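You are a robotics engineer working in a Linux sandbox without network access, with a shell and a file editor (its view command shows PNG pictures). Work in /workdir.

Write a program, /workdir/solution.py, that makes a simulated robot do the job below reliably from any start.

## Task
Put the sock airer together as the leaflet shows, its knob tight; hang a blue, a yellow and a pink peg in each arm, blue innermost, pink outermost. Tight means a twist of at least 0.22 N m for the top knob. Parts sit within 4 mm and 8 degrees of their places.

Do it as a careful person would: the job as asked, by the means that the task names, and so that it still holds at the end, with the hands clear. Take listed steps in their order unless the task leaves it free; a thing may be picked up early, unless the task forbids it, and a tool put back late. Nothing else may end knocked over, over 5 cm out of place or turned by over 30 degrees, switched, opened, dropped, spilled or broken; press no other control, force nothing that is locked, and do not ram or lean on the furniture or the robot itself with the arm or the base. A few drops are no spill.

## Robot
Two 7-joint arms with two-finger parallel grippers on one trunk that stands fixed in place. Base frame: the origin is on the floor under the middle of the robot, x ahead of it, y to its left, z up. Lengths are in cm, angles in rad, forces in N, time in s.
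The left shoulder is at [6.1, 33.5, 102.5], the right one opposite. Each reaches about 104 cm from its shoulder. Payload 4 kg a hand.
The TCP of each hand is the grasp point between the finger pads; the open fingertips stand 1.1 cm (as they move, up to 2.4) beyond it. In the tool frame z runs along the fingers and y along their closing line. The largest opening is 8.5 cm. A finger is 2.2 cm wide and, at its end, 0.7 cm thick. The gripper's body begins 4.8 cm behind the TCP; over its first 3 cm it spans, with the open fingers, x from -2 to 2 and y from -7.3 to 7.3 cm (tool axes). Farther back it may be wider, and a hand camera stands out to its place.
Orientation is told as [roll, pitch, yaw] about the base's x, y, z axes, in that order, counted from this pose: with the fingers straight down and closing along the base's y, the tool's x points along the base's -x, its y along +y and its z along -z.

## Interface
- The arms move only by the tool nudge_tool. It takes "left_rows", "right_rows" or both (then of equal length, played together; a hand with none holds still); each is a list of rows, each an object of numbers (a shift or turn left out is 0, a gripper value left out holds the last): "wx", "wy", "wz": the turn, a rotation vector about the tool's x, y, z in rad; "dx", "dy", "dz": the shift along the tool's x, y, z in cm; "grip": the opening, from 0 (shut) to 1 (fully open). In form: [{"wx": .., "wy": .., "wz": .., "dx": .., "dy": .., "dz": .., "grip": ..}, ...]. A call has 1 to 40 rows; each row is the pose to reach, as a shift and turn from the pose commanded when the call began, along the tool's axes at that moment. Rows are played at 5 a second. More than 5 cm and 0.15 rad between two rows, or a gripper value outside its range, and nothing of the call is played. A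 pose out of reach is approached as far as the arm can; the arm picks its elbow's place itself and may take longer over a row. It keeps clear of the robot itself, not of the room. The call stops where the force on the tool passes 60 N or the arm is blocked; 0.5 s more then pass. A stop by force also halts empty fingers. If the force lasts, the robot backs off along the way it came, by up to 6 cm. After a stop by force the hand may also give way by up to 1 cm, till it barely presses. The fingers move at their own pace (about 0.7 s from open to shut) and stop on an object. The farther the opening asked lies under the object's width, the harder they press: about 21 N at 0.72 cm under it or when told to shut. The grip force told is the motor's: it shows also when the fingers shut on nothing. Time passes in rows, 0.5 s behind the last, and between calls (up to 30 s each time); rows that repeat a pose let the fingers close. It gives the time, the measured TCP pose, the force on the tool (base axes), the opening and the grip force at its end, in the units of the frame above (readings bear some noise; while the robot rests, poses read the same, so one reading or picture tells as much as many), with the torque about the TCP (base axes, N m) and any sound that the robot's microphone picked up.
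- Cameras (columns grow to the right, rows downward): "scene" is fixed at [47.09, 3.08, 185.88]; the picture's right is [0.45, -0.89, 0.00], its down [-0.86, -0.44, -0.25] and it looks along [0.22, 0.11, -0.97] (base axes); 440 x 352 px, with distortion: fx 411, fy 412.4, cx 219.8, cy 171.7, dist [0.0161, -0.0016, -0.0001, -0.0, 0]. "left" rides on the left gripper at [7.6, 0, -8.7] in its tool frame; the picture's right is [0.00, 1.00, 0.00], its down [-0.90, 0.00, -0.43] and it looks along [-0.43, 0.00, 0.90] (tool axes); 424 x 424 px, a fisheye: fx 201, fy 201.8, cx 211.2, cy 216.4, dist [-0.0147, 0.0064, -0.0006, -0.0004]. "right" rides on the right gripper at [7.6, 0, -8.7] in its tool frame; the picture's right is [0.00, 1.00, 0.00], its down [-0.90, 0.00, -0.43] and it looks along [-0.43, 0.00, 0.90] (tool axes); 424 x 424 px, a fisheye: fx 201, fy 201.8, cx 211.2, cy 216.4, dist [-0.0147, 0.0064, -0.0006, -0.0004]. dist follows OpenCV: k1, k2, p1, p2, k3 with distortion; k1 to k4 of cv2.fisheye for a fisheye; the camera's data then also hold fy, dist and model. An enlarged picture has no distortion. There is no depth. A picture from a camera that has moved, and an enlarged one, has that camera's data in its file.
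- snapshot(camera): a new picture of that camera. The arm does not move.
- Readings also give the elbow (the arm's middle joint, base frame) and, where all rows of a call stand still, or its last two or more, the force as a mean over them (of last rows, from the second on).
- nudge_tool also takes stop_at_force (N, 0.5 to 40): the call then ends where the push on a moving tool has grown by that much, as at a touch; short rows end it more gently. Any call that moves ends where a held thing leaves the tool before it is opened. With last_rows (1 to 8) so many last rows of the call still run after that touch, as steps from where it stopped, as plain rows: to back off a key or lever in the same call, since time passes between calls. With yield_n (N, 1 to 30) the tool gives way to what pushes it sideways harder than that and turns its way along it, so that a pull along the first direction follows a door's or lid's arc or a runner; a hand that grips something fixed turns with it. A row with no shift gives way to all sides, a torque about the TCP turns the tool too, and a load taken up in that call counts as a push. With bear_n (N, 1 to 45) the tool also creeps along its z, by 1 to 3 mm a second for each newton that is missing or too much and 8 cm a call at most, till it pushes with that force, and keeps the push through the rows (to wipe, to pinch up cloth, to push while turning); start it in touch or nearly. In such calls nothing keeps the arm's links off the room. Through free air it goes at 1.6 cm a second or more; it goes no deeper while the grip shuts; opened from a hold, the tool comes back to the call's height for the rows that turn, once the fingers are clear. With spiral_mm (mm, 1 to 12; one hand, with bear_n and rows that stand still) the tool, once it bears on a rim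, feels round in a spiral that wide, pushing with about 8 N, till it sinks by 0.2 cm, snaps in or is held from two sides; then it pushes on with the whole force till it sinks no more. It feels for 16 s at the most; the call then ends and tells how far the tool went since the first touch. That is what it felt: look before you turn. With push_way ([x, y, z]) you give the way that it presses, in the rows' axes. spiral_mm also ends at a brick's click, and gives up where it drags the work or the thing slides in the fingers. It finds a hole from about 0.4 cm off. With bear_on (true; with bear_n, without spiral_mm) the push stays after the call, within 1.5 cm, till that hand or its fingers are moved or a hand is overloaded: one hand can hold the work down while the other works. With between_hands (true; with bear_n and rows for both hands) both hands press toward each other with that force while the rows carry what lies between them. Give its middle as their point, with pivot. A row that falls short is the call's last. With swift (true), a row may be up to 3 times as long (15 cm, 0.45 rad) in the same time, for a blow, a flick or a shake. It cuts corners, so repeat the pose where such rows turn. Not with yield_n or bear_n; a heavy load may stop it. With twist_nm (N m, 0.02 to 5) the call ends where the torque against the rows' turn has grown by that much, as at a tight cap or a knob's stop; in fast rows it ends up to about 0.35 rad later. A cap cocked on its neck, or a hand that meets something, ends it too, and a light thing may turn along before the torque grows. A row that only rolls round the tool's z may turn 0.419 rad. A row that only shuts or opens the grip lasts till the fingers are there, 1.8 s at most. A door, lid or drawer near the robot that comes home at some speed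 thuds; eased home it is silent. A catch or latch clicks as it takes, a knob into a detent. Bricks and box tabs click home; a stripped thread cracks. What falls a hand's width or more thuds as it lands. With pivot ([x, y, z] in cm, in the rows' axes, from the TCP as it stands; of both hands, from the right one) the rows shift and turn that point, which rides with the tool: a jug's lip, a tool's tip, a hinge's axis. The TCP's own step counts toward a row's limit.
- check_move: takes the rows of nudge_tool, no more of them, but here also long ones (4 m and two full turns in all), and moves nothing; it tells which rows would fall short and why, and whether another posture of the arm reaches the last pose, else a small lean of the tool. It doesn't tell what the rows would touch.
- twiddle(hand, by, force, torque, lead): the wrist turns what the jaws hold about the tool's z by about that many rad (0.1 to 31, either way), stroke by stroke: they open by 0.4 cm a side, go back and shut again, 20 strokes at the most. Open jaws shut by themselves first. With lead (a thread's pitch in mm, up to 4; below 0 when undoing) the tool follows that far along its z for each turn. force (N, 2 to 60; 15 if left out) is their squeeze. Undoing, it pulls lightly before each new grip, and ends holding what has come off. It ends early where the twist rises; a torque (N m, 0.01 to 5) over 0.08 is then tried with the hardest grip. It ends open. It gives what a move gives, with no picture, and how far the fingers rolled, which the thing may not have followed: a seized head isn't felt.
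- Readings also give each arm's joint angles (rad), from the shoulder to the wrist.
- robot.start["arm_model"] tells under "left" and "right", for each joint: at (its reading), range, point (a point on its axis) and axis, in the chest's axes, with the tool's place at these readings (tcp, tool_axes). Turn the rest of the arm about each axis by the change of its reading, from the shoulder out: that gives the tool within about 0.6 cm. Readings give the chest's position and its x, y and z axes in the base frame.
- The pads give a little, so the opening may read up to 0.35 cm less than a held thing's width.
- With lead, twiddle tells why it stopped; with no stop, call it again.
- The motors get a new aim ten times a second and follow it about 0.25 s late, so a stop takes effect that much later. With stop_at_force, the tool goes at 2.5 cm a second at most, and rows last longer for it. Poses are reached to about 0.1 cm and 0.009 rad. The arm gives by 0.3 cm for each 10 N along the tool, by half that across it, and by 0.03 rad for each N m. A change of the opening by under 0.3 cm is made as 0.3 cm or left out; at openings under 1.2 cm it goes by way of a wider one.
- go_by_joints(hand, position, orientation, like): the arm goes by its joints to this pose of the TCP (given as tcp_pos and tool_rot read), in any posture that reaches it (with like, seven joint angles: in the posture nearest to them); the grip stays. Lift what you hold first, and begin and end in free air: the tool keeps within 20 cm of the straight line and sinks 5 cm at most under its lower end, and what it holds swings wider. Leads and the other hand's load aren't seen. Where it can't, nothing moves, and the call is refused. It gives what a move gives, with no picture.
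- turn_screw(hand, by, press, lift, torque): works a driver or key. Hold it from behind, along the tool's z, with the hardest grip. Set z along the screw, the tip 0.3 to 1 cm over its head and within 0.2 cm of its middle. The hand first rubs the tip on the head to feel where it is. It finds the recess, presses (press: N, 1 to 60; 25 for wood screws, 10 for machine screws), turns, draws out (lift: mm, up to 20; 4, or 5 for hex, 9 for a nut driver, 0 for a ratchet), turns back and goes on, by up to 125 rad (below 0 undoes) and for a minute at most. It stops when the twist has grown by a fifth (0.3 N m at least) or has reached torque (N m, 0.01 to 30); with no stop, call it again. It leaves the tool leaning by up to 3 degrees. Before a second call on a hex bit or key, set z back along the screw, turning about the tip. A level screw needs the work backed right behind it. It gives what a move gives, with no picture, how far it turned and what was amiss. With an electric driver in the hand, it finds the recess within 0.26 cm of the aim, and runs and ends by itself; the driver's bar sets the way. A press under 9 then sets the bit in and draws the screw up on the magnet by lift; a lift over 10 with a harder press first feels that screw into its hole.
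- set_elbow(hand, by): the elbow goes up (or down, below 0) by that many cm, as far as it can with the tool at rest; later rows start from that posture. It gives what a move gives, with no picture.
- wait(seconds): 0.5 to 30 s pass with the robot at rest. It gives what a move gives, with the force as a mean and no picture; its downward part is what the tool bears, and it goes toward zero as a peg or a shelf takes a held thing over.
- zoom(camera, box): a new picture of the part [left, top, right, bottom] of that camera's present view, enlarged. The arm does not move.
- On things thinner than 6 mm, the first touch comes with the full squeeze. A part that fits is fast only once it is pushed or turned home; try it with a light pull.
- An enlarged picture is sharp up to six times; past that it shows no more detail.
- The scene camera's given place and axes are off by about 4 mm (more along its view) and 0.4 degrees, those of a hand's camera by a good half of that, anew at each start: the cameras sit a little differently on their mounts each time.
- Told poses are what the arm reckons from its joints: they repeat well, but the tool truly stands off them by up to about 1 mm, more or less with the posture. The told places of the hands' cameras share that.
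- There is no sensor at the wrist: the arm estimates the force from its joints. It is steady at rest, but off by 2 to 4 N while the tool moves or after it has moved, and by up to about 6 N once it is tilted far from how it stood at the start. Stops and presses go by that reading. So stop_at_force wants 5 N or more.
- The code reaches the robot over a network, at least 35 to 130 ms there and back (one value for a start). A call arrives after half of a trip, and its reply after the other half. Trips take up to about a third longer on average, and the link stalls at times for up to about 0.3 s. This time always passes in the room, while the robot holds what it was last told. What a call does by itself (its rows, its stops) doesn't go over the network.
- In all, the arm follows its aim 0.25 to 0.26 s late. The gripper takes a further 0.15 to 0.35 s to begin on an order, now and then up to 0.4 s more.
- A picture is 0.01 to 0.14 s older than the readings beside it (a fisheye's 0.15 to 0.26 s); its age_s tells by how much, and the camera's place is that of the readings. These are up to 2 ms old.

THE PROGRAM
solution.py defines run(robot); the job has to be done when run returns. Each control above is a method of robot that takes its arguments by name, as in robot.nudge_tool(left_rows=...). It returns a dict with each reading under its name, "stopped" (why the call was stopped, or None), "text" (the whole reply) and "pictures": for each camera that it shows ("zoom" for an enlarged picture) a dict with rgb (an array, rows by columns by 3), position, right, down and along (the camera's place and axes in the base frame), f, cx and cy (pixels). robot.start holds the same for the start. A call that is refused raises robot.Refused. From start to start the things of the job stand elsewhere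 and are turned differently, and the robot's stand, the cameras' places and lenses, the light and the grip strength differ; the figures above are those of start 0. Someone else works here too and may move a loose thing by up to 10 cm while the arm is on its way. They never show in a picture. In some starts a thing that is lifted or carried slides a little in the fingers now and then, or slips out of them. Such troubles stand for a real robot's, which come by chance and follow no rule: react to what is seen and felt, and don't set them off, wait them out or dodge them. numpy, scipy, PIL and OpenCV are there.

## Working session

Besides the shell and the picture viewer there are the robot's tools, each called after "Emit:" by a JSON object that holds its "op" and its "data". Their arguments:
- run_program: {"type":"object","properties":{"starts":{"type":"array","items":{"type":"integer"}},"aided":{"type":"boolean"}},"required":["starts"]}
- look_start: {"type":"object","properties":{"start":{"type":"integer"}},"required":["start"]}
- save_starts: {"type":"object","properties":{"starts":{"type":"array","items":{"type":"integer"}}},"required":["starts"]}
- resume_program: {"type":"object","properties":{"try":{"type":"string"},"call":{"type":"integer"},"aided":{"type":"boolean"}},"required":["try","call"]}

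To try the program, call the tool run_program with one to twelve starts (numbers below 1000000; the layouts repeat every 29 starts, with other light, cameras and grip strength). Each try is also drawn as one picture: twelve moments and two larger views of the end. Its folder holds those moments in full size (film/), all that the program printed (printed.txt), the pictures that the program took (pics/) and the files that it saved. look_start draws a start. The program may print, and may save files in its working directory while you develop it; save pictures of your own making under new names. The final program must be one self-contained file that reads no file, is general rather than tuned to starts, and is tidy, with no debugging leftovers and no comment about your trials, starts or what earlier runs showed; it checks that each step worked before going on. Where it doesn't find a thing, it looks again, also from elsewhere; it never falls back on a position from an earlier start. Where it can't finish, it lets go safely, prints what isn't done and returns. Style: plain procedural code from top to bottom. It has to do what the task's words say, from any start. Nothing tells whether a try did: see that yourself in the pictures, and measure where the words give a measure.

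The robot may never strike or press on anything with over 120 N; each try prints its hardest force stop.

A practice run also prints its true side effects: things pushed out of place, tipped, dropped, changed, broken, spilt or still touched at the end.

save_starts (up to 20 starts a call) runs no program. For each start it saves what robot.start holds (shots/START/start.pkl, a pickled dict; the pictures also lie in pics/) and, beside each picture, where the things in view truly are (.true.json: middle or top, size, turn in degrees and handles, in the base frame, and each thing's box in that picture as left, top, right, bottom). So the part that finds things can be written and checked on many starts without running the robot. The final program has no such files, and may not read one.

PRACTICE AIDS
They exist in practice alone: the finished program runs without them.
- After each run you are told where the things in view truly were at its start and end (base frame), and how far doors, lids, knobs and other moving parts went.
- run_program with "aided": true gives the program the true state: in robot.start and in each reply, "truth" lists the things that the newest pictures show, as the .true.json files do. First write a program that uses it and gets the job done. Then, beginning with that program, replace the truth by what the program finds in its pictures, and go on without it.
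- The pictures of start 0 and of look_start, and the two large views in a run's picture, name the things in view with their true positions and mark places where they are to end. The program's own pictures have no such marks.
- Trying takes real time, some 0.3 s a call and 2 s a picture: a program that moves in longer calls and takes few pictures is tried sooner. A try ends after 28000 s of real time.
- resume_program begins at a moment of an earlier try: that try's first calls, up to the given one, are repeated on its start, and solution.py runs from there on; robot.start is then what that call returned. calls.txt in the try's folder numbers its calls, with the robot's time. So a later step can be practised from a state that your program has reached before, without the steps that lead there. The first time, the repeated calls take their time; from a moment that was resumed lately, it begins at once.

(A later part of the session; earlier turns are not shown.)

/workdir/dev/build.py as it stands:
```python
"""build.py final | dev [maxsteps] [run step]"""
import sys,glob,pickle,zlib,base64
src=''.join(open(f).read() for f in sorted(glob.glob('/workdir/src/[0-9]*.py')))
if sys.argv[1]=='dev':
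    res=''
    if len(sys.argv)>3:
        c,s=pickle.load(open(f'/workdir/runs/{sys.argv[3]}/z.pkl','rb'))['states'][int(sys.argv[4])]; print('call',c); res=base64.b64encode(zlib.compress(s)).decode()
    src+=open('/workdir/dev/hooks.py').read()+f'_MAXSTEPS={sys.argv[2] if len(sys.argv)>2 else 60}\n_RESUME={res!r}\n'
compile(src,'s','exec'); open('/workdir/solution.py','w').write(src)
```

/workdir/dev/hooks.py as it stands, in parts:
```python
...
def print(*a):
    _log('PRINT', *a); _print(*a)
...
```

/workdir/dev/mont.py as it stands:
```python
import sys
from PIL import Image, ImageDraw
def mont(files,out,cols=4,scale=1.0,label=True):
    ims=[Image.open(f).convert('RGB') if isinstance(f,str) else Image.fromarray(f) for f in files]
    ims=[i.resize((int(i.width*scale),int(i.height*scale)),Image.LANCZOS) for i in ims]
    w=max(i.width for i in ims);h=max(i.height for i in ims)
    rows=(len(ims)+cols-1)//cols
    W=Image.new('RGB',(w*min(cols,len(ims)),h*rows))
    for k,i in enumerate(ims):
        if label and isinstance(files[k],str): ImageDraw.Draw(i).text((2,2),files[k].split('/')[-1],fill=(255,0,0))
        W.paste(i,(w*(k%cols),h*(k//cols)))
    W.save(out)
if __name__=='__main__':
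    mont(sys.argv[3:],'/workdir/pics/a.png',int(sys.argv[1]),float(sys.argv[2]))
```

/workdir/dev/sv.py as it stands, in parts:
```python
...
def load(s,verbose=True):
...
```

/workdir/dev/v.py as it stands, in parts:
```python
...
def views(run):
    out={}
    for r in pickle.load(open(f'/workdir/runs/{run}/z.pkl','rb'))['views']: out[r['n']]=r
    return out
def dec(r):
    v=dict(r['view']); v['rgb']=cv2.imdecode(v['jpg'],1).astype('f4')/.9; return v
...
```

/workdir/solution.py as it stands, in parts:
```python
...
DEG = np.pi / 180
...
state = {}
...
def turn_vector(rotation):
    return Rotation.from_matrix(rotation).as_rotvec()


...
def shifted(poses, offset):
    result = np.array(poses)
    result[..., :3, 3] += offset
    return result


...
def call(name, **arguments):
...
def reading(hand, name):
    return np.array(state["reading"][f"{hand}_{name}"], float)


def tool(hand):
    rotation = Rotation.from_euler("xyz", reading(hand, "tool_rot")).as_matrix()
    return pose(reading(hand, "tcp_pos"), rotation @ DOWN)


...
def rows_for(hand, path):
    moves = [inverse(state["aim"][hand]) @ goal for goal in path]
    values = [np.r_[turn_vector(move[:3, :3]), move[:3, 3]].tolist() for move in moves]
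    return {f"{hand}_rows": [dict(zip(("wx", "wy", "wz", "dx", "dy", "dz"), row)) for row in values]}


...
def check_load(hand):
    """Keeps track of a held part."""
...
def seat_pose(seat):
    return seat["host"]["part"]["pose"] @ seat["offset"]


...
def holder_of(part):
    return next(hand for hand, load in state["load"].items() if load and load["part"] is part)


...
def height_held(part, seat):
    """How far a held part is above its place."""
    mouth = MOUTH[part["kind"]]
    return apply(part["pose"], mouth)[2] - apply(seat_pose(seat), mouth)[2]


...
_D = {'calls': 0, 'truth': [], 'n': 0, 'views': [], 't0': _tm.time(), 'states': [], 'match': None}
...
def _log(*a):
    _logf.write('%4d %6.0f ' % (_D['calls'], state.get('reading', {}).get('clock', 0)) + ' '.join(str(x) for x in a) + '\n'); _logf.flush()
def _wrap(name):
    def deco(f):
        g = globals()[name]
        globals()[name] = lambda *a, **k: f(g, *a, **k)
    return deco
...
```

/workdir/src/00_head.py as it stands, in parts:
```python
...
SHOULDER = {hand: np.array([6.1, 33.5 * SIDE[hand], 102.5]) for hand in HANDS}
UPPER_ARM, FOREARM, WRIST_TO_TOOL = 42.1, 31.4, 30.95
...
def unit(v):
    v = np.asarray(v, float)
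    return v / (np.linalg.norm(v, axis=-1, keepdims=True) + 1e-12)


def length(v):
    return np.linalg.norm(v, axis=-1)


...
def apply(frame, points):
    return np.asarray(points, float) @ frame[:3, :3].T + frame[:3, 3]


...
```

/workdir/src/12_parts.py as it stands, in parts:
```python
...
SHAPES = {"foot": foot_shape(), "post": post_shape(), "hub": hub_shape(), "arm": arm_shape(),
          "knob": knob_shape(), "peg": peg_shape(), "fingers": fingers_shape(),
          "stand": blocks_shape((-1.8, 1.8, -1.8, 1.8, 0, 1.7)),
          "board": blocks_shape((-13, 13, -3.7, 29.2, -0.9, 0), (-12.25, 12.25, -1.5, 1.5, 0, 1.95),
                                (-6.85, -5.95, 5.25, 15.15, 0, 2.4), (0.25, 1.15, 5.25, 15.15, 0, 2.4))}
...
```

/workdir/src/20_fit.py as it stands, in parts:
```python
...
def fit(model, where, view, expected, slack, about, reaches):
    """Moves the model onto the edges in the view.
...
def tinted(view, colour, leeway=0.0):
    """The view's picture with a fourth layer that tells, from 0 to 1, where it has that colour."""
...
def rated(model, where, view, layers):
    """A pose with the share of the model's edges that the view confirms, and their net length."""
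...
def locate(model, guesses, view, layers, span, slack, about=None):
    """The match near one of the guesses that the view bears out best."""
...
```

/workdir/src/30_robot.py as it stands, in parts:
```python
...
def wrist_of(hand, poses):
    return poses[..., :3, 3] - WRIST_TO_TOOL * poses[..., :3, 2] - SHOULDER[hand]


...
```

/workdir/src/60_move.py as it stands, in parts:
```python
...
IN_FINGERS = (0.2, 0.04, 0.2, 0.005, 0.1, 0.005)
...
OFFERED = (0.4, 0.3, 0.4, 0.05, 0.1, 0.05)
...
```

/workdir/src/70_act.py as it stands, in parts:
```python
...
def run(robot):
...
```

```bash
cd /workdir; dev/lg 021_start31 283 330 170; sed -n 288,294p runs/021_start31/calls.txt | cut -c1-300; ls runs/021_start31
```

```text
 285 507 ! nudge_tool left None None [60.71, 12.34, 94.02] F [-1.0, -0.3, 8.3] M [0.07, 0.06, 0.02]
 286 569 ! twiddle left None None 13.963 [60.66, 12.35, 93.81] F [0.1, 0.2, -0.2] M [-0.04, 0.07, 0.0]
 289 574 route left n [3, 41, 3] room 2.0 (2.5 2.0) strain [inf, inf, 0.3] cpu 0.4
 290 576 SHORT left [60.67 12.42 97.56] [60.62 12.44 97.65] angle 0.76 [-0.04 1.32 -1.98 1.02 1.56 2.05 3.06] [63.95 1.38 0.98 -2.56] clock: 576.1 left_tcp_pos: [60.62, 1
 290 576 route left n [16, 25, 17] room 2.0 (2.1 2.0) strain [2.7, 2.7, 1.9] cpu 0.1
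 291 577 SHORT left [60.6 12.42 112.] [60.44 12.42 98.56] angle 0.00 [-0.04 1.3 -1.97 1.01 1.55 2.05 3.06] [64.23 1.41 0.99 -2.56] clock: 576.9 left_tcp_pos: [60.44, 12.4
 292 592 ! go_by_joints left None None [60.69, 12.41, 112.05] F [-1.0, -1.1, -0.3] M [0.12, -0.34, -0.15]
 296 596 v74 host left q0.81 e9.5 hub#4 [60.66 12.38 88.81] y73.0 t0.0 ERR [-0.04 -0.02 0.01] y-0 t0
 297 596 v75 seated left q0.71 e6.5 knob#21 [60.66 12.38 91.06] y119.9 t0.2
 297 596 rise 0.36
 305 674 ! twiddle left None None 17.628 [60.7, 12.37, 93.49] F [-0.6, -0.7, 0.5] M [0.17, -0.02, -0.13]
 308 678 route left n [3, 38, 3] room 2.1 (2.5 2.1) strain [inf, inf, 0.3] cpu 0.5
 309 681 SHORT left [60.66 12.37 97.18] [60.64 12.51 97.28] angle 0.76 [-0.05 1.32 -1.98 1.03 1.56 2.05 3.06] [63.85 1.38 0.98 -2.56] clock: 680.6 left_tcp_pos: [60.64, 1
 309 681 route left n [17, 24, 17] room 2.1 (2.2 2.1) strain [2.7, 2.7, 1.9] cpu 0.1
 310 682 SHORT left [60.64 12.51 112.] [60.45 12.51 98.44] angle 0.00 [-0.04 1.3 -1.98 1.01 1.55 2.06 3.06] [64.22 1.41 0.99 -2.56] clock: 681.5 left_tcp_pos: [60.45, 12.
 311 696 ! go_by_joints left None None [60.68, 12.39, 112.0] F [-0.7, -1.2, -0.4] M [0.08, -0.12, -0.12]
 315 700 v76 host left q0.79 e9.3 hub#4 [60.65 12.4 88.81] y72.9 t0.1 ERR [-0.05 0. 0.01] y-0 t0
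 316 700 v77 seated left q0.75 e6.9 knob#21 [60.65 12.4 90.73] y70.4 t0.2
 316 700 rise 0.02
 324 728 ! twiddle left the twist at the wrist rose to the torque asked for None 2.618 [60.64, 12.37, 93.33] F [-1.1, -1.4, 1.3] M [0.13, -0.05, -0.1]
 326 731 ! row 6 the torque grew by the amount asked; the commanded pose is now the measured one None [60.63, 12.35, 93.34] F [-0.1, -0.7, 0.8] M [0.13, 0.11, -0.11]
 329 735 v78 host left q0.72 e8.2 hub#4 [60.69 12.36 88.81] y72.7 t0.2 ERR [-0.01 0.06 0.01] y-0 t0
 330 735 v79 seated left q0.72 e6.0 knob#21 [60.69 12.35 90.67] y83.8 t0.3
 330 735 rise 0.00
 330 735 STEP 8 blue peg 4 real 1255 cpu 122
 330 735 way blue peg left cost 0.8 g9 at [0. 0. 1.26] z [0. 0. -1.] y [-0. -1. -0.] hold 0.2
288 572.3 s nudge_tool
289 573.5 s nudge_tool
290 576.1 s nudge_tool
291 576.9 s nudge_tool
292 591.5 s go_by_joints
293 592.6 s wait
294 594.1 s nudge_tool
calls.txt
film
film.png
log.txt
printed.txt
s1.jpg
s2.jpg
s3.jpg
solution.py
z.pkl
```

```bash
cd /workdir; grep -B4 -A3 -E "held thing left" runs/021_start40/log.txt | sed -E 's/ +/ /g; s/nudge_tool (left|right) stopped in//' | grep -v "moved in" | cut -c1-200; grep -h -B4 "held thing left" runs/020_*/log.txt runs/021_start3/log.txt | grep -E "load|left the" | sed -E 's/ +/ /g; s/nudge_tool (left|right) stopped in//; s/the held thing.*one//' | cut -c1-120; ls runs/021_start40
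```

```text
 238 420 v61 tenon left q0.52 e3.6 arm#19 [55.17 29.47 74.44] y-87.1 t9.6 ERR [0.07 0.17 0.04] y1 t1
 238 420 rolled by -1.3
 238 420 way arm left cost 1.1 g0 at [-5.74 -0.07 2.28] z [ 0.27 0.02 -0.96] y [-0.01 1. 0.02] hold 1.1
 239 423 !  row 7 (left hand): the held thing left the tool; the commanded pose is now the measured one None [55.88, 33.56, 87.55] F [-1.3, 1.0, -0.4] M [-0.2, -0.18, -0.1]
 239 423 PRINT Trying again: the arm left the left hand.
 267 429 survey s62 scene cpu 13 missing []
 267 429 STEP 7 arm 1 real 959 cpu 141
--
 733 1348 v184 loose left q0.78 e4.2 pink peg#14 [60.41 54.18 75.9 ] y-93.3 t0.1 ERR [ 0.01 -0.02 0. ] y-0 t0
 737 1352 v185 load left q0.63 e3.2 pink peg#14 [60.38 53.83 78.28] y-93.9 t2.0 ERR [-0.02 -0.27 -0.42] y0 t1
 737 1352 way pink peg left cost 0.3 g0 at [-0.1 0. 1.36] z [ 0. 0. -1.] y [0. 1. 0.] hold 0.3
 738 1356 !  row 13 (left hand): the held thing left the tool; the commanded pose is now the measured one thud [52.68, 28.74, 96.54] F [0.8, 0.4, -1.8] M [-0.25, 0.19, -0.15]
 738 1356 PRINT Trying again: the pink peg left the left hand.
 739 1361 ! nudge_tool left None thud [15.17, 61.01, 106.44] F [1.3, -1.5, 0.9] M [0.06, 0.14, 0.18]
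 766 1362 survey s186 scene cpu 7 missing ['pink peg']
 154 280 !  row 4 (left hand):  [65.88, -3.82, 90.46] F [-1.8, -0.8, -0.7] M [0.14, -0.38, -0.04]
 196 337 !  row 4 (left hand):  [66.18, -8.33, 88.05] F [-0.5, -0.5, -0.6] M [0.03, -0.01, -0.07]
 257 424 !  row 8 (right hand):  [51.05, -58.41, 89.62] F [-0.2, 2.8, 0.2] M [-0.52, -0.13, 0.09]
 803 1348 v202 load right q0.63 e3.5 pink peg#16 [ 28.84 -52.59 78.59] y-134.7 t0.5 ERR [ 0.04 0.01 -0.11] y0 t0
 804 1352 !  row 10 (right hand):  thud [48.34, -56.16, 99.54] F [-3.3, 1.1, -0.6] M [-0.2, -0.67, 0.18]
calls.txt
film
film.png
log.txt
printed.txt
s1.jpg
s186.jpg
s186.pkl
s187.jpg
s187.pkl
s188.jpg
s188.pkl
s189.jpg
s189.pkl
s190.jpg
s190.pkl
s191.jpg
s191.pkl
s192.jpg
s192.pkl
s193.jpg
s193.pkl
s194.jpg
s194.pkl
s2.jpg
s231.jpg
s231.pkl
s232.jpg
s232.pkl
s233.jpg
s233.pkl
s234.jpg
s234.pkl
s235.jpg
s235.pkl
s236.jpg
s236.pkl
s237.jpg
s237.pkl
s238.jpg
s238.pkl
s239.jpg
s239.pkl
s240.jpg
s240.pkl
s241.jpg
s241.pkl
s242.jpg
s242.pkl
s243.jpg
s243.pkl
s244.jpg
s244.pkl
s245.jpg
s245.pkl
s246.jpg
s246.pkl
s247.jpg
s247.pkl
s248.jpg
s248.pkl
s249.jpg
s249.pkl
s250.jpg
s250.pkl
s251.jpg
s251.pkl
s252.jpg
s252.pkl
s253.jpg
s253.pkl
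s254.jpg
s254.pkl
s255.jpg
s255.pkl
s256.jpg
s256.pkl
s257.jpg
s257.pkl
s258.jpg
s258.pkl
s259.jpg
s259.pkl
s260.jpg
s260.pkl
s261.jpg
s261.pkl
s262.jpg
s262.pkl
s263.jpg
s263.pkl
s264.jpg
s264.pkl
s265.jpg
s265.pkl
s266.jpg
s266.pkl
s267.jpg
s267.pkl
s268.jpg
s268.pkl
s269.jpg
s269.pkl
s270.jpg
s270.pkl
s271.jpg
s271.pkl
s272.jpg
s272.pkl
s273.jpg
s273.pkl
s274.jpg
s274.pkl
s275.jpg
s275.pkl
s276.jpg
s276.pkl
s277.jpg
s277.pkl
s278.jpg
s278.pkl
s279.jpg
s279.pkl
s280.jpg
s280.pkl
s281.jpg
s281.pkl
s282.jpg
s282.pkl
s283.jpg
s283.pkl
s284.jpg
s284.pkl
s285.jpg
s285.pkl
s286.jpg
s286.pkl
s287.jpg
s287.pkl
s288.jpg
s288.pkl
s289.jpg
s289.pkl
s290.jpg
s290.pkl
s291.jpg
s291.pkl
s292.jpg
s292.pkl
s293.jpg
s293.pkl
s3.jpg
s62.jpg
solution.py
z.pkl
```

```bash
cd /workdir; python - <<'E'
import cv2,numpy as np
a=[cv2.resize(cv2.imread(f'runs/021_start{s}/{n}.jpg'),(700,700),interpolation=cv2.INTER_AREA) for s,n in ((40,'s186'),(3,'s203'))]
cv2.imwrite('pics/a.png',np.hstack(a))
E
rm runs/021_start40/s2[3-9]?.*
```

```text
(no output)
```

View /workdir/pics/a.png

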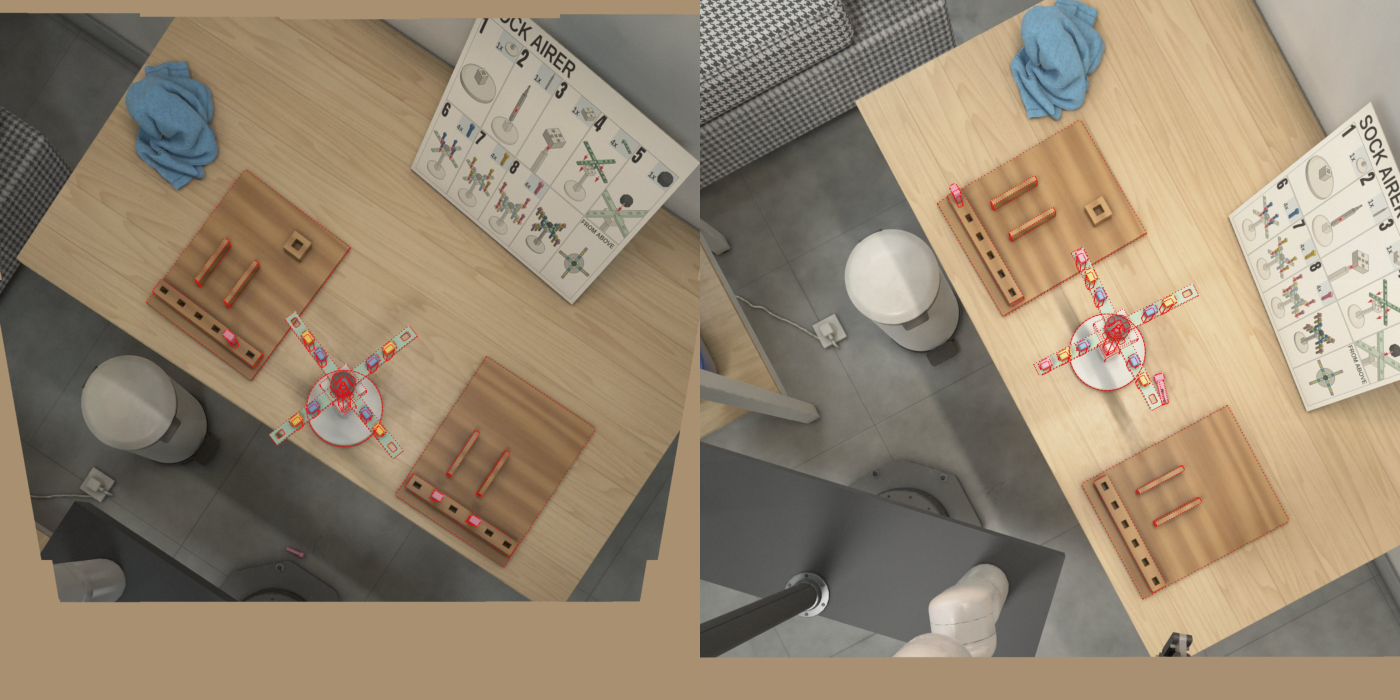

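```bash
cd /workdir; cat dev/lib.py | head -30; cat > dev/g1.py <<'E'
import sys,glob,pickle,re,numpy as np
src=''.join(open(f).read() for f in sorted(glob.glob('/workdir/src/[0-9]*.py'))); exec(src)
np.set_printoptions(precision=2,suppress=True,linewidth=200)
def feats(hand,T):
    w=wrist_of(hand,T); span=length(w); ac=unit(np.cross(w,Z))
    c=np.clip((span**2+FOREARM**2-UPPER_ARM**2)/(2*span*FOREARM),-1,1)
    fa=c*unit(w)-np.sqrt(1-c*c)*np.cross(ac,unit(w)); el=w-FOREARM*fa; p=T[:3,3]-SHOULDER[hand]
    a6=unit(np.cross(fa,T[:3,2]))
    J=[np.cross(a,p-o)/100 for a,o in ((ac,0*Z),(unit(el),0*Z),(ac,el),(fa,w),(a6,w))]
    return np.array([j*j[2] for j in J]).T
rows=[]
for r in glob.glob('/workdir/runs/021_*'):
    V={v['n']:v for v in pickle.load(open(r+'/z.pkl','rb'))['views']}
    L=open(r+'/log.txt').read().split('\n'); k=0
    for i,l in enumerate(L):
        if 'STEP' in l: k=0
        m=re.search(r'press None left \[(.*?)\] F \[(.*?)\] off seat \[(.*?)\]',l)
        if m:
            k+=1
            d,F,o=[np.array(x.split(),float) for x in m.groups()]
            n=re.search(r' v(\d+) ',L[i+1])
            if not n or 'stopped in row' not in L[i-1]: continue
            v=V[int(n.group(1))]
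            if k==2 and abs(o[2])<.6 : rows.append((v['kind'],v['colour'],v['view']['camera'],v['tool'],d,F,o))
print(len(rows))
for kind in ('arm','peg'):
    R=[r for r in rows if r[0]==kind]
    A=np.concatenate([feats(r[2],r[3])[:2] for r in R]); b=np.concatenate([r[4][:2] for r in R])
    c=np.linalg.lstsq(A,b,rcond=None)[0]; print(kind,len(R),c,'rms',b.std(),(b-A@c).std())
    for r in sorted(R,key=lambda r:-length(r[4][:2]))[:12]:
        print(r[1],r[2],r[3][:3,3],r[3][:3,2],r[4],r[5],feats(r[2],r[3])@c)
E
python dev/g1.py
```

```text
import glob,pickle,sys,time,json
import numpy as np
np.set_printoptions(precision=3,suppress=True,linewidth=170)
for _f in sorted(glob.glob('/workdir/src/[0-9]*.py')):
    exec(compile(open(_f).read(),_f,'exec'))
sys.path.insert(0,'/workdir/dev')
from mont import mont
def zp(n): return pickle.load(open(glob.glob(f'/workdir/runs/{n}*')[0]+'/z.pkl','rb'))
def asview(p):
    return dict(rgb=cv2.GaussianBlur(p['rgb'].astype('f4'),(0,0),0.8),raw=p['rgb'],pose=pose(p['position'],Rotation.from_matrix(np.array([p['right'],p['down'],p['along']]).T).as_matrix()),f=p['f'],centre=np.array([p['cx'],p['cy']]),blockers=np.zeros((0,15)))
def draw(view,items,s=2,gamma=0.8):
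    im=cv2.resize((255*(np.clip(view.get('raw',view['rgb']),0,255)/255.)**gamma).astype('u1'),None,fx=s,fy=s,interpolation=cv2.INTER_CUBIC)
    for k,(model,T) in enumerate(items):
        _,px,n,o,_=visible_edges(model,T,view)
        for u,oo in zip(px,o): cv2.circle(im,tuple(np.round(((u+.5)*s-.5)*16).astype(int)),int(9*s),[(255,0,0),(0,0,255),(0,255,255)][k%3],-1,cv2.LINE_AA,4)
    return im
def tpose(t): return pose(t['centre'],turn(Z*t['yaw']*DEG))
def zs(name):
    z=pickle.load(open(f'/workdir/runs/{name}/z.pkl','rb'))
    for v in z.values(): v['rgb']=v['rgb'].astype('f4')
    return z
def u8(v): return np.clip(v['rgb'],0,255).astype('u1')
def wire(im,view,solids,s=1,col=(0,255,255),off=(0,0)):
    for c in corners(solids):
        p=((project(view,c)-off+.5)*s-.5)
        for i in range(8):
            for b in (1,2,4):
                if not i&b: cv2.line(im,tuple(np.round(p[i]*16).astype(int)),tuple(np.round(p[i|b]*16).astype(int)),col,1,cv2.LINE_AA,4)
    return im
def sub(view,c,r):
98
arm 32 [ 0.5  -0.05  0.32  1.41  2.07] rms 0.08486604794468751 0.0674738690138152
mint left [64.57 11.39 91.86] [ 0.3  -0.09 -0.95] [ 0.31 -0.17  1.  ] [0.2 0.  2.9] [ 0.14 -0.05  0.26]
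mint left [49.72 56.06 92.12] [ 0.27 -0.03 -0.96] [ 0.31 -0.09  0.97] [ 1.8 -0.8  0.6] [0.09 0.06 0.16]
mint left [64.49 16.65 92.32] [ 0.04 -0.01 -1.  ] [0.19 0.03 0.99] [-0.6  1.  -1. ] [ 0.08 -0.02  0.22]
mint left [46.38 60.57 91.44] [ 0.1   0.5  -0.86] [0.15 0.1  0.98] [1.5 0.3 2.2] [0.06 0.05 0.15]
mint left [66.47 17.43 92.48] [ 0.02 -0.24 -0.97] [0.17 0.06 1.19] [-1.  -0.1  0.6] [ 0.08 -0.04  0.23]
mint left [47.41 54.5  92.35] [ 0.02  0.02 -1.  ] [0.13 0.08 1.21] [-0.2  0.1  1.6] [0.06 0.03 0.13]
mint left [43.19 57.52 92.59] [ 0. -0. -1.] [0.14 0.03 1.32] [ 1.  -0.5  1.7] [0.05 0.03 0.12]
mint right [ 58.92 -41.03  92.69] [ 0.18  0.22 -0.96] [ 0.07 -0.12  1.23] [-3.5 -0.1  3.1] [ 0.09 -0.01  0.18]
mint right [ 50.15 -38.41  91.85] [-0.36  0.   -0.93] [-0.1   0.08  0.89] [-2.5  0.9  3.9] [-0.02 -0.    0.13]
mint left [62.66 11.69 92.59] [ 0.49 -0.16 -0.86] [ 0.11 -0.04  1.17] [2.5 0.1 2.3] [ 0.16 -0.07  0.28]
mint left [61.16 14.63 92.63] [ 0.07  0.24 -0.97] [ 0.11 -0.04  1.23] [-0.8 -0.7  2.4] [0.06 0.   0.2 ]
mint right [ 56.91 -42.38  92.4 ] [ 0.02  0.01 -1.  ] [0.1  0.06 1.34] [-2.3 -1.7  2.4] [ 0.07 -0.01  0.16]
peg 63 [ 1.95 -4.34 -0.57  1.69  0.67] rms 0.1229691923719626 0.1161114273230084
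yellow left [61.67 23.29 93.28] [ 0.01  0.   -1.  ] [0.01 0.35 1.38] [-3.3  0.3  1.3] [ 0.03 -0.01  0.57]
yellow right [ 50.31 -49.4   93.23] [-0.   -0.01 -1.  ] [-0.1  -0.31  1.32] [-1.1 -0.6  2.4] [ 0.01 -0.    0.39]
blue right [ 50.11 -48.39  93.3 ] [-0.01 -0.01 -1.  ] [-0.18 -0.27  1.47] [-2.9 -1.   1.9] [ 0.01 -0.    0.38]
pink right [ 45.68 -53.55  93.18] [-0. -0. -1.] [-0.16 -0.28  1.4 ] [-2.5 -1.1  2.7] [ 0.01 -0.    0.34]
pink left [55.05 10.02 93.04] [ 0.01  0.   -1.  ] [ 0.02 -0.32  1.33] [-2.2  0.6  1.8] [ 0.03 -0.01  0.53]
pink left [48.26 40.85 92.93] [ 0.01 -0.   -1.  ] [ 0.18 -0.25  1.16] [-1.6  0.9  3.9] [0.01 0.   0.32]
yellow right [66.9   3.17 93.32] [-0.    0.51 -0.86] [ 0.14 -0.26  1.43] [-3.6  1.7  2. ] [ 0.17 -0.14  0.84]
yellow right [58.11  2.95 93.17] [ 0.01  0.   -1.  ] [ 0.11 -0.27  1.38] [-0.1  0.   3.1] [0.04 0.03 0.73]
pink right [49.94 11.24 93.28] [ 0. -0. -1.] [-0.2   0.19  1.32] [-0.1  0.1  4. ] [0.03 0.04 0.71]
yellow left [42.43 63.73 93.16] [ 0.01  0.02 -1.  ] [-0.01  0.26  1.35] [ 0.7 -1.5  3.5] [0.01 0.01 0.39]
pink right [ 48.19 -32.53  93.11] [-0. -0. -1.] [-0.08  0.23  1.36] [-2.4 -0.2  4.4] [0.01 0.   0.31]
yellow left [57.71 12.32 93.12] [-0.  0. -1.] [ 0.02 -0.24  1.42] [0.3 1.3 1.5] [ 0.03 -0.01  0.56]
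```

```bash
cd /workdir; cat > dev/e1.py <<'E'

@_wrap('push')
def _(g, part, seat, force, farthest=np.inf):
    hand = holder_of(part); home = seat_pose(seat); A = home[:3, :3]
    r = call('check_move', **rows_for(hand, [shifted(state['aim'][hand], 30 * X), shifted(state['aim'][hand], 3 * Z)])); _log({k: v for k, v in r.items() if k != 'truth'})
    r = call('check_move', **rows_for(hand, [shifted(state['aim'][hand], 1 * Z)])); _log({k: v for k, v in r.items() if k != 'truth'})
    call('wait', seconds=.5)
    f0 = reading(hand, 'force'); t0 = tool(hand); aim = state['aim'][hand]
    _log('tool z in seat', t0[:3, 2] @ A, 'f0', f0 @ A)
    for k in range(30):
        aim = shifted(aim, -.25 * Z)
        call('nudge_tool', **rows_for(hand, [aim] * 3)); state['aim'][hand] = aim; check_load(hand)
        f = reading(hand, 'force') - f0; s = ''
        if k % 3 == 2:
            call('zoom', camera='scene', box=[100, 100, 340, 340])
            s = [(u['name'][-4:], np.round(u['centre'], 1), u['tilt']) for u in _D['truth'] if u['name'][-3:] in ('oot', 'hub')]
        _log('h %.2f' % height_held(part, seat), 'give', (tool(hand) - aim)[:3, 3] @ A, 'rot', turn_vector(tool(hand)[:3, :3] @ t0[:3, :3].T) @ A / DEG, 'F', f @ A, s)
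        if f[2] > 20: break
    raise KeyboardInterrupt
E
python dev/build.py dev 60 021_start57 25; cat dev/e1.py >> solution.py
```

```text
call 1001
```

Emit:
{"op": "resume_program", "data": {"try": "021_start57", "call": 1001, "aided": true}}

```text
start 57: the program ran to its end; ended at 1746 s after 59 calls; force stops 0; side effects: airer clip is still touched; picture: runs/022_start57/film.png
truly, at the start (base frame, cm): airer foot middle [73.8, 9.8, 74.6], turned -119.0 degrees; square post middle [85.8, 37.5, 81.8], turned -90.0 degrees; square hub middle [86.4, -11.0, 74.0], turned -76.0 degrees; slotted arm middle [58.4, 30.2, 72.9], turned 79.0 degrees; slotted arm middle [79.0, 32.0, 73.0], turned -94.0 degrees; slotted arm middle [68.0, -22.5, 73.4], turned -85.0 degrees; slotted arm middle [91.4, -24.5, 73.1], turned 51.0 degrees; pink airer peg middle [63.1, 53.0, 75.9], turned -90.0 degrees; blue airer peg middle [63.1, 48.8, 75.9], turned -90.0 degrees; yellow airer peg middle [63.1, 44.6, 75.9], turned -90.0 degrees; yellow airer peg middle [63.1, 40.4, 75.9], turned -90.0 degrees; pink airer peg middle [63.1, 36.2, 75.9], turned -90.0 degrees; blue airer peg middle [63.1, 32.0, 75.9], turned -90.0 degrees; yellow airer peg middle [63.5, -8.1, 75.9], turned -86.0 degrees; pink airer peg middle [63.8, -12.3, 75.9], turned -86.0 degrees; blue airer peg middle [64.1, -16.5, 75.9], turned -86.0 degrees
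truly, at the end (base frame, cm): airer foot middle [67.0, 14.0, 75.0], turned -88.0 degrees; square post middle [67.8, 14.0, 83.5], turned -178.0 degrees; square hub middle [68.4, 13.9, 89.1], turned -89.0 degrees; slotted arm middle [60.4, 13.8, 90.5], turned -179.0 degrees; slotted arm middle [68.4, 22.0, 89.7], turned 90.0 degrees; slotted arm middle [68.5, 5.9, 89.6], turned -89.0 degrees; slotted arm middle [76.4, 14.0, 88.7], turned 0.0 degrees; pink airer peg middle [55.3, 13.6, 90.8], turned 180.0 degrees; blue airer peg middle [62.3, 13.8, 90.1], turned -180.0 degrees; yellow airer peg middle [78.0, 14.0, 88.4], turned -179.0 degrees; yellow airer peg middle [68.4, 23.6, 89.5], turned 90.0 degrees; pink airer peg middle [68.4, 27.2, 89.5], turned 90.0 degrees; blue airer peg middle [68.4, 20.1, 89.5], turned -90.0 degrees; yellow airer peg middle [58.8, 13.8, 90.5], turned -178.0 degrees; pink airer peg middle [68.6, 0.7, 89.4], turned -90.0 degrees; blue airer peg middle [74.6, 13.9, 88.8], turned 0.0 degrees
cut short
```

```bash
cd /workdir; ls runs | tail -3; sed -E 's/ +/ /g; s/\[ /[/g; s/array//g' runs/022_start57/log.txt | tail -38 | cut -c1-520
```

```text
021_start56
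021_start57
022_start57
 4 1677 way pink peg left cost 3.0 g5 at [-0.98 0. 1.32] z [0.5 0. -0.87] y [-0. -1. -0.] hold 0.4
 9 1694 v1 loose left q0.67 e2.3 pink peg#15 [64.32 -20.69 75.9 ] y-85.9 t0.1
 13 1701 press None left [-0.04 -0.03 -0.08] F [-1.8 -0.4 1.3] 
 14 1701 v2 loose left q0.68 e2.5 pink peg#15 [64.36 -20.71 75.9 ] y-86.0 t0.1
 18 1705 v3 load left q0.48 e1.2 pink peg#15 [64.35 -20.64 78.43] y-85.8 t1.3
 18 1705 moved in hand [0. -0. 0.] [-0. 0. -0.] op 1.41
 18 1705 way pink peg left cost 1.8 g0 at [-1.01 -0. 1.35] z [0.5 0. -0.87] y [0. -1. -0.] hold 0.4
 21 1713 v4 host left q0.74 e9.8 arm#18 [74.75 14.07 89.3 ] y0.4 t0.1 ERR [-0.05 -0.03 0. ] y-1 t0
 23 1713 v5 load left q0.55 e1.6 pink peg#15 [77.34 18.41 94.68] y0.6 t0.7
 23 1713 moved in hand [0. -0. 0.] [-0. 0. -0.] op 1.41
 27 1718 v6 load left q0.55 e1.7 pink peg#15 [79.17 14.1 94.39] y0.6 t16.1
 27 1718 moved in hand [-0.21 0.01 0.62] [-0.04 -16.11 -0.05] op 1.41
 29 1720 {'stopped': None, 'text': 'left hand would fall short: row 1, 2 (row 1: joint 4 at its end (1 is at the shoulder); short by 10.9 cm and 0.0 rad; another posture of the arm reaches the last pose)', 'left hand would fall short': 'row 1, 2 (row 1: joint 4 at its end (1 is at the shoulder); short by 10.9 cm and 0.0 rad; another posture of the arm reaches the last pose)', 'pictures': {}}
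 30 1720 {'stopped': None, 'text': 'every row is in reach', 'every row is in reach': '', 'pictures': {}}
 31 1721 tool z in seat [0.72 -0. -0.69] f0 [-1.6 -1.19 4.3 ]
 32 1722 h 4.87 give [0.02 0.03 0.02] rot [0. 0. 0.] F [0.5 -0.2 0.7] 
 33 1723 h 4.56 give [0.02 0.01 -0.04] rot [0. 0. 0.] F [1.2 0.29 1.1 ] 
 35 1724 h 4.37 give [0.03 -0. 0.02] rot [0. 0. 0.] F [1.2 -0.11 1. ] [('foot', ([66.7, 14. , 74.6]), 0), (' hub', ([66.8, 14. , 88.8]), 0)]
 36 1726 h 4.09 give [-0.02 0.03 -0.01] rot [0. 0. 0.] F [1.5 0.39 1. ] 
 37 1727 h 3.93 give [0. -0. 0.08] rot [0. -0.11 0.06] F [1.71 0.59 1.4 ] 
 39 1728 h 3.78 give [0. -0. 0.17] rot [0. -0.23 0.11] F [0.01 0.2 3.8 ] [('foot', ([66.7, 14. , 74.6]), 0), (' hub', ([66.9, 14. , 88.8]), 1)]
 40 1729 h 3.73 give [-0.01 -0.02 0.37] rot [-0.08 -0.29 0.03] F [-0.89 0.21 5.7 ] 
 41 1730 h 3.67 give [0. -0.02 0.56] rot [-0.08 -0.4 0.15] F [-1.49 0.21 7.2 ] 
 43 1731 h 3.59 give [0.1 -0.03 0.72] rot [-0.16 -0.69 0.06] F [-0.58 0.3 8.6 ] [('foot', ([66.8, 14. , 74.6]), 0), (' hub', ([67.1, 14. , 88.8]), 1)]
 44 1733 h 3.53 give [0.14 -0.05 0.9 ] rot [-0.12 -0.92 0.1 ] F [-0.38 0.1 9.5 ] 
 45 1734 h 3.46 give [0.17 -0.02 1.07] rot [-0.23 -1.2 -0.02] F [0.42 -0.31 11.7 ] 
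 47 1735 h 3.35 give [0.25 0.01 1.2 ] rot [-0.27 -1.49 0.05] F [0.62 0.09 12.1 ] [('foot', ([66.8, 14. , 74.7]), 1), (' hub', ([67.3, 14. , 88.9]), 2)]
 48 1736 h 3.23 give [0.32 -0.04 1.32] rot [-0.27 -1.83 -0.01] F [1.33 0.89 13.4 ] 
 49 1737 h 2.58 give [0.24 -0.06 0.94] rot [-0.27 -1.32 0.05] F [1.42 0.89 10. ] 
 51 1738 h 2.34 give [0.14 -0.02 0.97] rot [-0.2 -0.8 0.02] F [0.03 1.7 9.5 ] [('foot', ([66.9, 14. , 74.9]), 4), (' hub', ([68.1, 14. , 89.1]), 5)]
 52 1740 h 2.33 give [0.16 -0.01 1.2 ] rot [-0.27 -0.92 0.05] F [0.53 1.69 12. ] 
 53 1741 h 2.26 give [0.21 -0.03 1.38] rot [-0.19 -1.09 0.02] F [1.14 2.29 13.5 ] 
 55 1742 h 2.20 give [0.26 -0.05 1.56] rot [-0.19 -1.2 0.02] F [-0.56 2.4 15.7 ] [('foot', ([66.9, 14. , 75. ]), 4), (' hub', ([68.2, 14. , 89.1]), 5)]
 56 1743 h 2.18 give [0.26 -0.04 1.79] rot [-0.35 -1.43 -0.03] F [-1.36 1.91 17.9 ] 
 57 1744 h 2.16 give [0.28 -0.06 2.01] rot [-0.35 -1.55 -0.03] F [-1.35 2. 19.6 ] 
 59 1745 h 2.10 give [0.33 -0.11 2.2 ] rot [-0.35 -1.78 -0.15] F [-0.85 2.4 21.4 ] [('foot', ([67., 14., 75.]), 5), (' hub', ([68.4, 13.9, 89.1]), 6)]
 59 1745 PRINT cut short
 59 1745 END real 1845 cpu 8
```

```bash
cd /workdir; dev/lg 021_start57 1001 1034 150 | grep -v "^ *[0-9]* [0-9]* way"; cat dev/v.py; cd dev; python v.py 1.4 022_start57 3 5 6
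```

```text
1001 1674 v226 seated right q0.69 e3.6 pink peg#16 [67.01 0.77 89.18] y-88.9 t1.2 ERR [0.01 -0.03 0.08] y1 t-1
1001 1674 rise 0.06
1001 1674 STEP 25 pink peg 1 real 2641 cpu 307
1006 1692 v227 loose left q0.73 e2.7 pink peg#15 [64.35 -20.72 75.9] y-85.9 t0.1
1010 1698 press None left [-0.02 -0. -0.08] F [-1.1 1.4 0.8] 
1011 1698 v228 loose left q0.70 e2.6 pink peg#15 [64.37 -20.7 75.9] y-86.0 t0.1
1015 1702 v229 load left q0.51 e1.4 pink peg#15 [64.33 -20.65 78.54] y-85.6 t1.0
1018 1711 v230 host left q0.73 e9.3 arm#18 [74.75 14.09 89.3] y0.6 t0.1 ERR [-0.05 -0.01 0.] y-0 t0
1020 1711 v231 load left q0.58 e1.8 pink peg#15 [77.47 18.38 94.62] y0.2 t0.5
1024 1716 v232 load left q0.57 e1.9 pink peg#15 [79.29 14.13 94.42] y0.6 t16.0
1024 1716 moved in hand [-0.2 0. 0.62] [-0.01 -16.08 -0.02] op 1.41
1028 1723 press None left [-0.03 -0.02 4.54] F [-3. 0.1 7.7] off seat [-0.07 0.03 3.76]
1030 1723 v233 load left q0.51 e1.3 pink peg#15 [80.52 14.17 92.63] y0.5 t15.2
1031 1729 press None left [0.27 -0.3 3.48] F [-6. 0.5 9.2] off seat [0.25 -0.3 1.89]
1033 1729 v234 load left q0.45 e0.9 pink peg#15 [80.83 13.79 90.9] y0.4 t14.2
from lib import *
def views(run):
    out={}
    for r in pickle.load(open(f'/workdir/runs/{run}/z.pkl','rb'))['views']: out[r['n']]=r
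    return out
def dec(r):
    v=dict(r['view']); v['rgb']=cv2.imdecode(v['jpg'],1).astype('f4')/.9; return v
def pic(r,s=1,W=None):
    v=dec(r); im=draw(v,[(SHAPES[r['model']],r['match'][2] if W is None else W)],s); cv2.putText(im,'%d %s %.2f'%(r['n'],r['tag'],r['match'][1]),(3,14),0,.5,(0,0,255),1); return im
if __name__=='__main__':
    s=float(sys.argv[1]); ims=[]
    for a in sys.argv[2:]:
        if 'start' in a: V=views(a)
        else: ims.append(pic(V[int(a)],s))
    mont(ims,'/workdir/pics/a.png',int(1700/400/s),1)
```

View /workdir/pics/a.png

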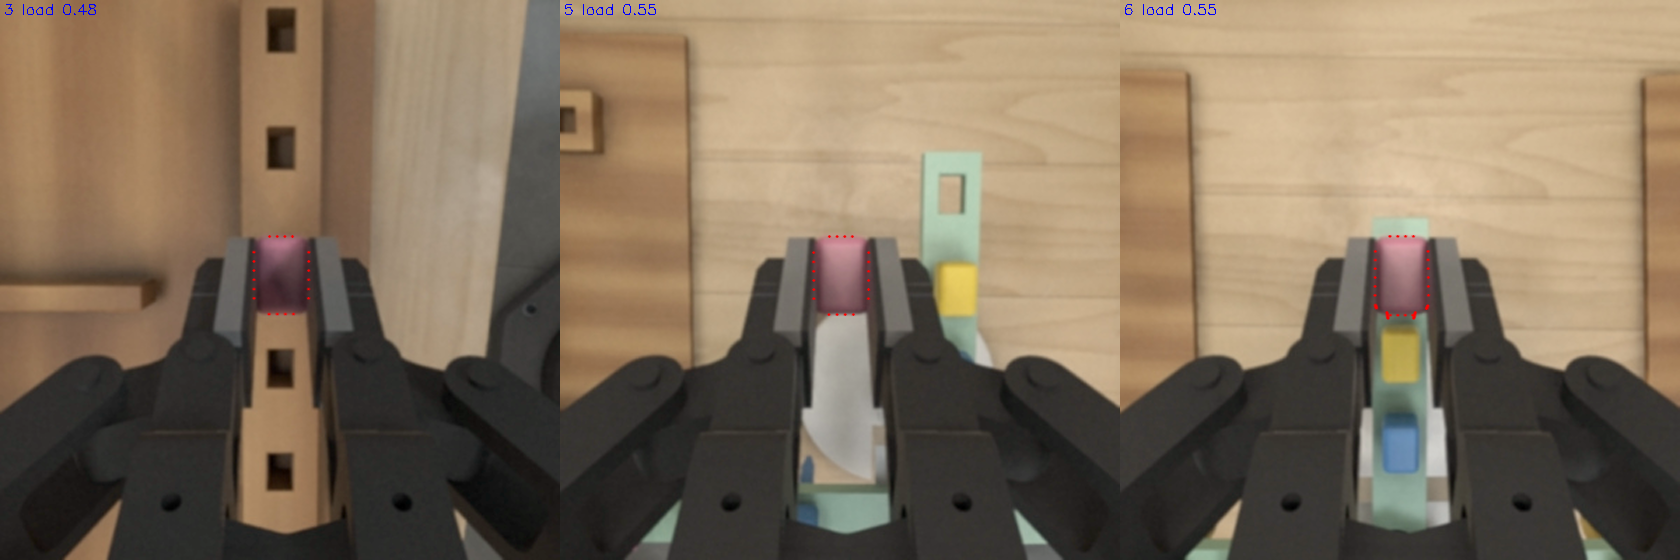

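```bash
cd /workdir/dev; cat > t7.py <<'E'
from v import *
from multiprocessing import Pool
CEN={'arm':(0,0,-1),'peg':(0,0,-3),'post':(0,0,8.95),'foot':(0,0,2.6)}
TIP={'arm':(-6.1,0,-2.4),'peg':(0,0,-6),'post':(0,0,0),'hub':(0,0,-1.1),'knob':(0,0,0),'foot':(0,0,0)}
def err(r,W):
    m=apply(W,CEN.get(r['kind'],(0,0,0))); c=[u for u in r['truth'] if r['kind'] in u['name'] and length(u['centre']-m)<2.5]
    if not c: return np.full(2,np.nan)
    u=min(c,key=lambda u:length(u['centre']-m)); return np.array([length((m-u['centre'])[:2]),np.arccos(np.clip(W[2,2],-1,1))/DEG-u['tilt']])
def one(run):
    out=[]; L=open(f'/workdir/runs/{run}/log.txt').read().split('\n'); prev={}
    import re
    for a,b in zip(L,L[1:]):
        m=re.search(r' v(\d+) ',b)
        if m: prev[int(m.group(1))]='push' if 'off seat' in a else 'first' if ' loose ' in a else 'carry'
    for n,r in views(run).items():
        if r['tag']!='load' or r['kind']=='foot' or r['args'][1]==OFFERED: continue
        v=dec(r); M=SHAPES[r['kind']]; P=r['guesses'][len(r['guesses'])//2]; pads=r['args'][2]; lay=tinted(v,'any')
        old=rated(M,P,v,lay)
        near=rated(M,fit(M,P,v,P,IN_FINGERS,pads,(6,4,2.5,2)),v,lay)
        wide=locate(M,[P],v,lay,.7,IN_FINGERS,pads)
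        d=lambda m: length(apply(m.pose,TIP[r['kind']])-apply(P,TIP[r['kind']]))
        out.append((run[4:],n,r['kind'],prev.get(n),[(m.evidence,m.share,d(m),*err(r,m.pose)) for m in (old,near,wide)]))
    return out
if __name__=='__main__':
    runs=[r.split('/')[-1] for r in glob.glob('/workdir/runs/02[01]_*')]
    with Pool(2) as p: R=sum(p.map(one,runs,1),[])
    pickle.dump(R,open('/tmp/t7.pkl','wb')); print(len(R))
E
time OMP_NUM_THREADS=1 OPENBLAS_NUM_THREADS=1 python t7.py; python - <<'E'
import pickle,numpy as np
R=pickle.load(open('/tmp/t7.pkl','rb'))
for kind in ('peg','arm','post','hub','knob'):
    for ph in ('first','carry','push'):
        A=np.array([r[4] for r in R if r[2]==kind and r[3]==ph])
        if len(A): print(kind,ph,len(A),'e',np.median(A[:,0,0]).round(1),'gain near',np.percentile(A[:,1,0]-A[:,0,0],[50,95]).round(2),'wide-near',np.percentile(A[:,2,0]-A[:,1,0],[50,95]).round(2),'d near',np.percentile(A[:,1,2],[50,95]).round(2),'d wide',np.percentile(A[:,2,2],[50,95]).round(2),'err',np.nanmean(A[:,:,3],0).round(3))
E
```

```text
1315
peg first 121 e 2.0 gain near [0.72 2.08] wide-near [0.06 0.59] d near [0.04 0.09] d wide [0.07 0.66] err [0.06  0.058 0.12 ]
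peg carry 282 e 2.8 gain near [0.23 1.08] wide-near [0.03 0.76] d near [0.03 0.14] d wide [0.04 0.63] err [0.089 0.088 0.089]
peg push 297 e 1.8 gain near [0.18 0.71] wide-near [0.02 0.21] d near [0.04 0.17] d wide [0.05 0.22] err [0.124 0.129 0.129]
arm first 79 e 9.4 gain near [2.93 9.94] wide-near [0.07 0.56] d near [0.05 0.14] d wide [0.06 0.15] err [0.096 0.084 0.084]
arm carry 161 e 11.3 gain near [1.02 9.05] wide-near [0.06 1.13] d near [0.04 0.11] d wide [0.04 0.17] err [0.103 0.098 0.101]
arm push 199 e 9.3 gain near [0.53 5.78] wide-near [0.09 3.97] d near [0.03 0.19] d wide [0.04 0.29] err [0.209 0.203 0.202]
post first 20 e 10.1 gain near [nan nan] wide-near [nan nan] d near [0.06 0.17] d wide [0.07 0.34] err [0.054 0.052 0.05 ]
post carry 23 e 10.6 gain near [nan nan] wide-near [nan nan] d near [0.03 0.14] d wide [0.03 0.63] err [0.08  0.08  0.065]
post push 27 e 8.5 gain near [nan nan] wide-near [nan nan] d near [0.05 0.15] d wide [0.06 0.53] err [0.066 0.068 0.08 ]
hub first 19 e 19.9 gain near [ 5.6 13.1] wide-near [0.01 0.05] d near [0.07 0.1 ] d wide [0.07 0.1 ] err [0.064 0.062 0.062]
hub carry 26 e 23.0 gain near [0.27 3.85] wide-near [0.02 0.16] d near [0.01 0.22] d wide [0.01 0.22] err [0.063 0.065 0.063]
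hub push 19 e 19.3 gain near [0.17 9.19] wide-near [ 0.06 19.5 ] d near [0.01 0.13] d wide [0.01 0.67] err [0.052 0.059 0.048]
knob first 14 e 3.2 gain near [1.94 3.38] wide-near [0.04 0.34] d near [0.05 0.11] d wide [0.05 0.11] err [nan nan nan]
knob carry 18 e 5.5 gain near [0.25 1.9 ] wide-near [0.03 4.19] d near [0.02 0.05] d wide [0.02 0.32] err [nan nan nan]
knob push 10 e 4.5 gain near [1.59 2.36] wide-near [0.02 0.06] d near [0.03 0.07] d wide [0.03 0.07] err [nan nan nan]
real	2m38.049s
user	4m58.314s
sys	0m0.579s
<stdin>:6: RuntimeWarning: invalid value encountered in subtract
<stdin>:6: RuntimeWarning: Mean of empty slice
```

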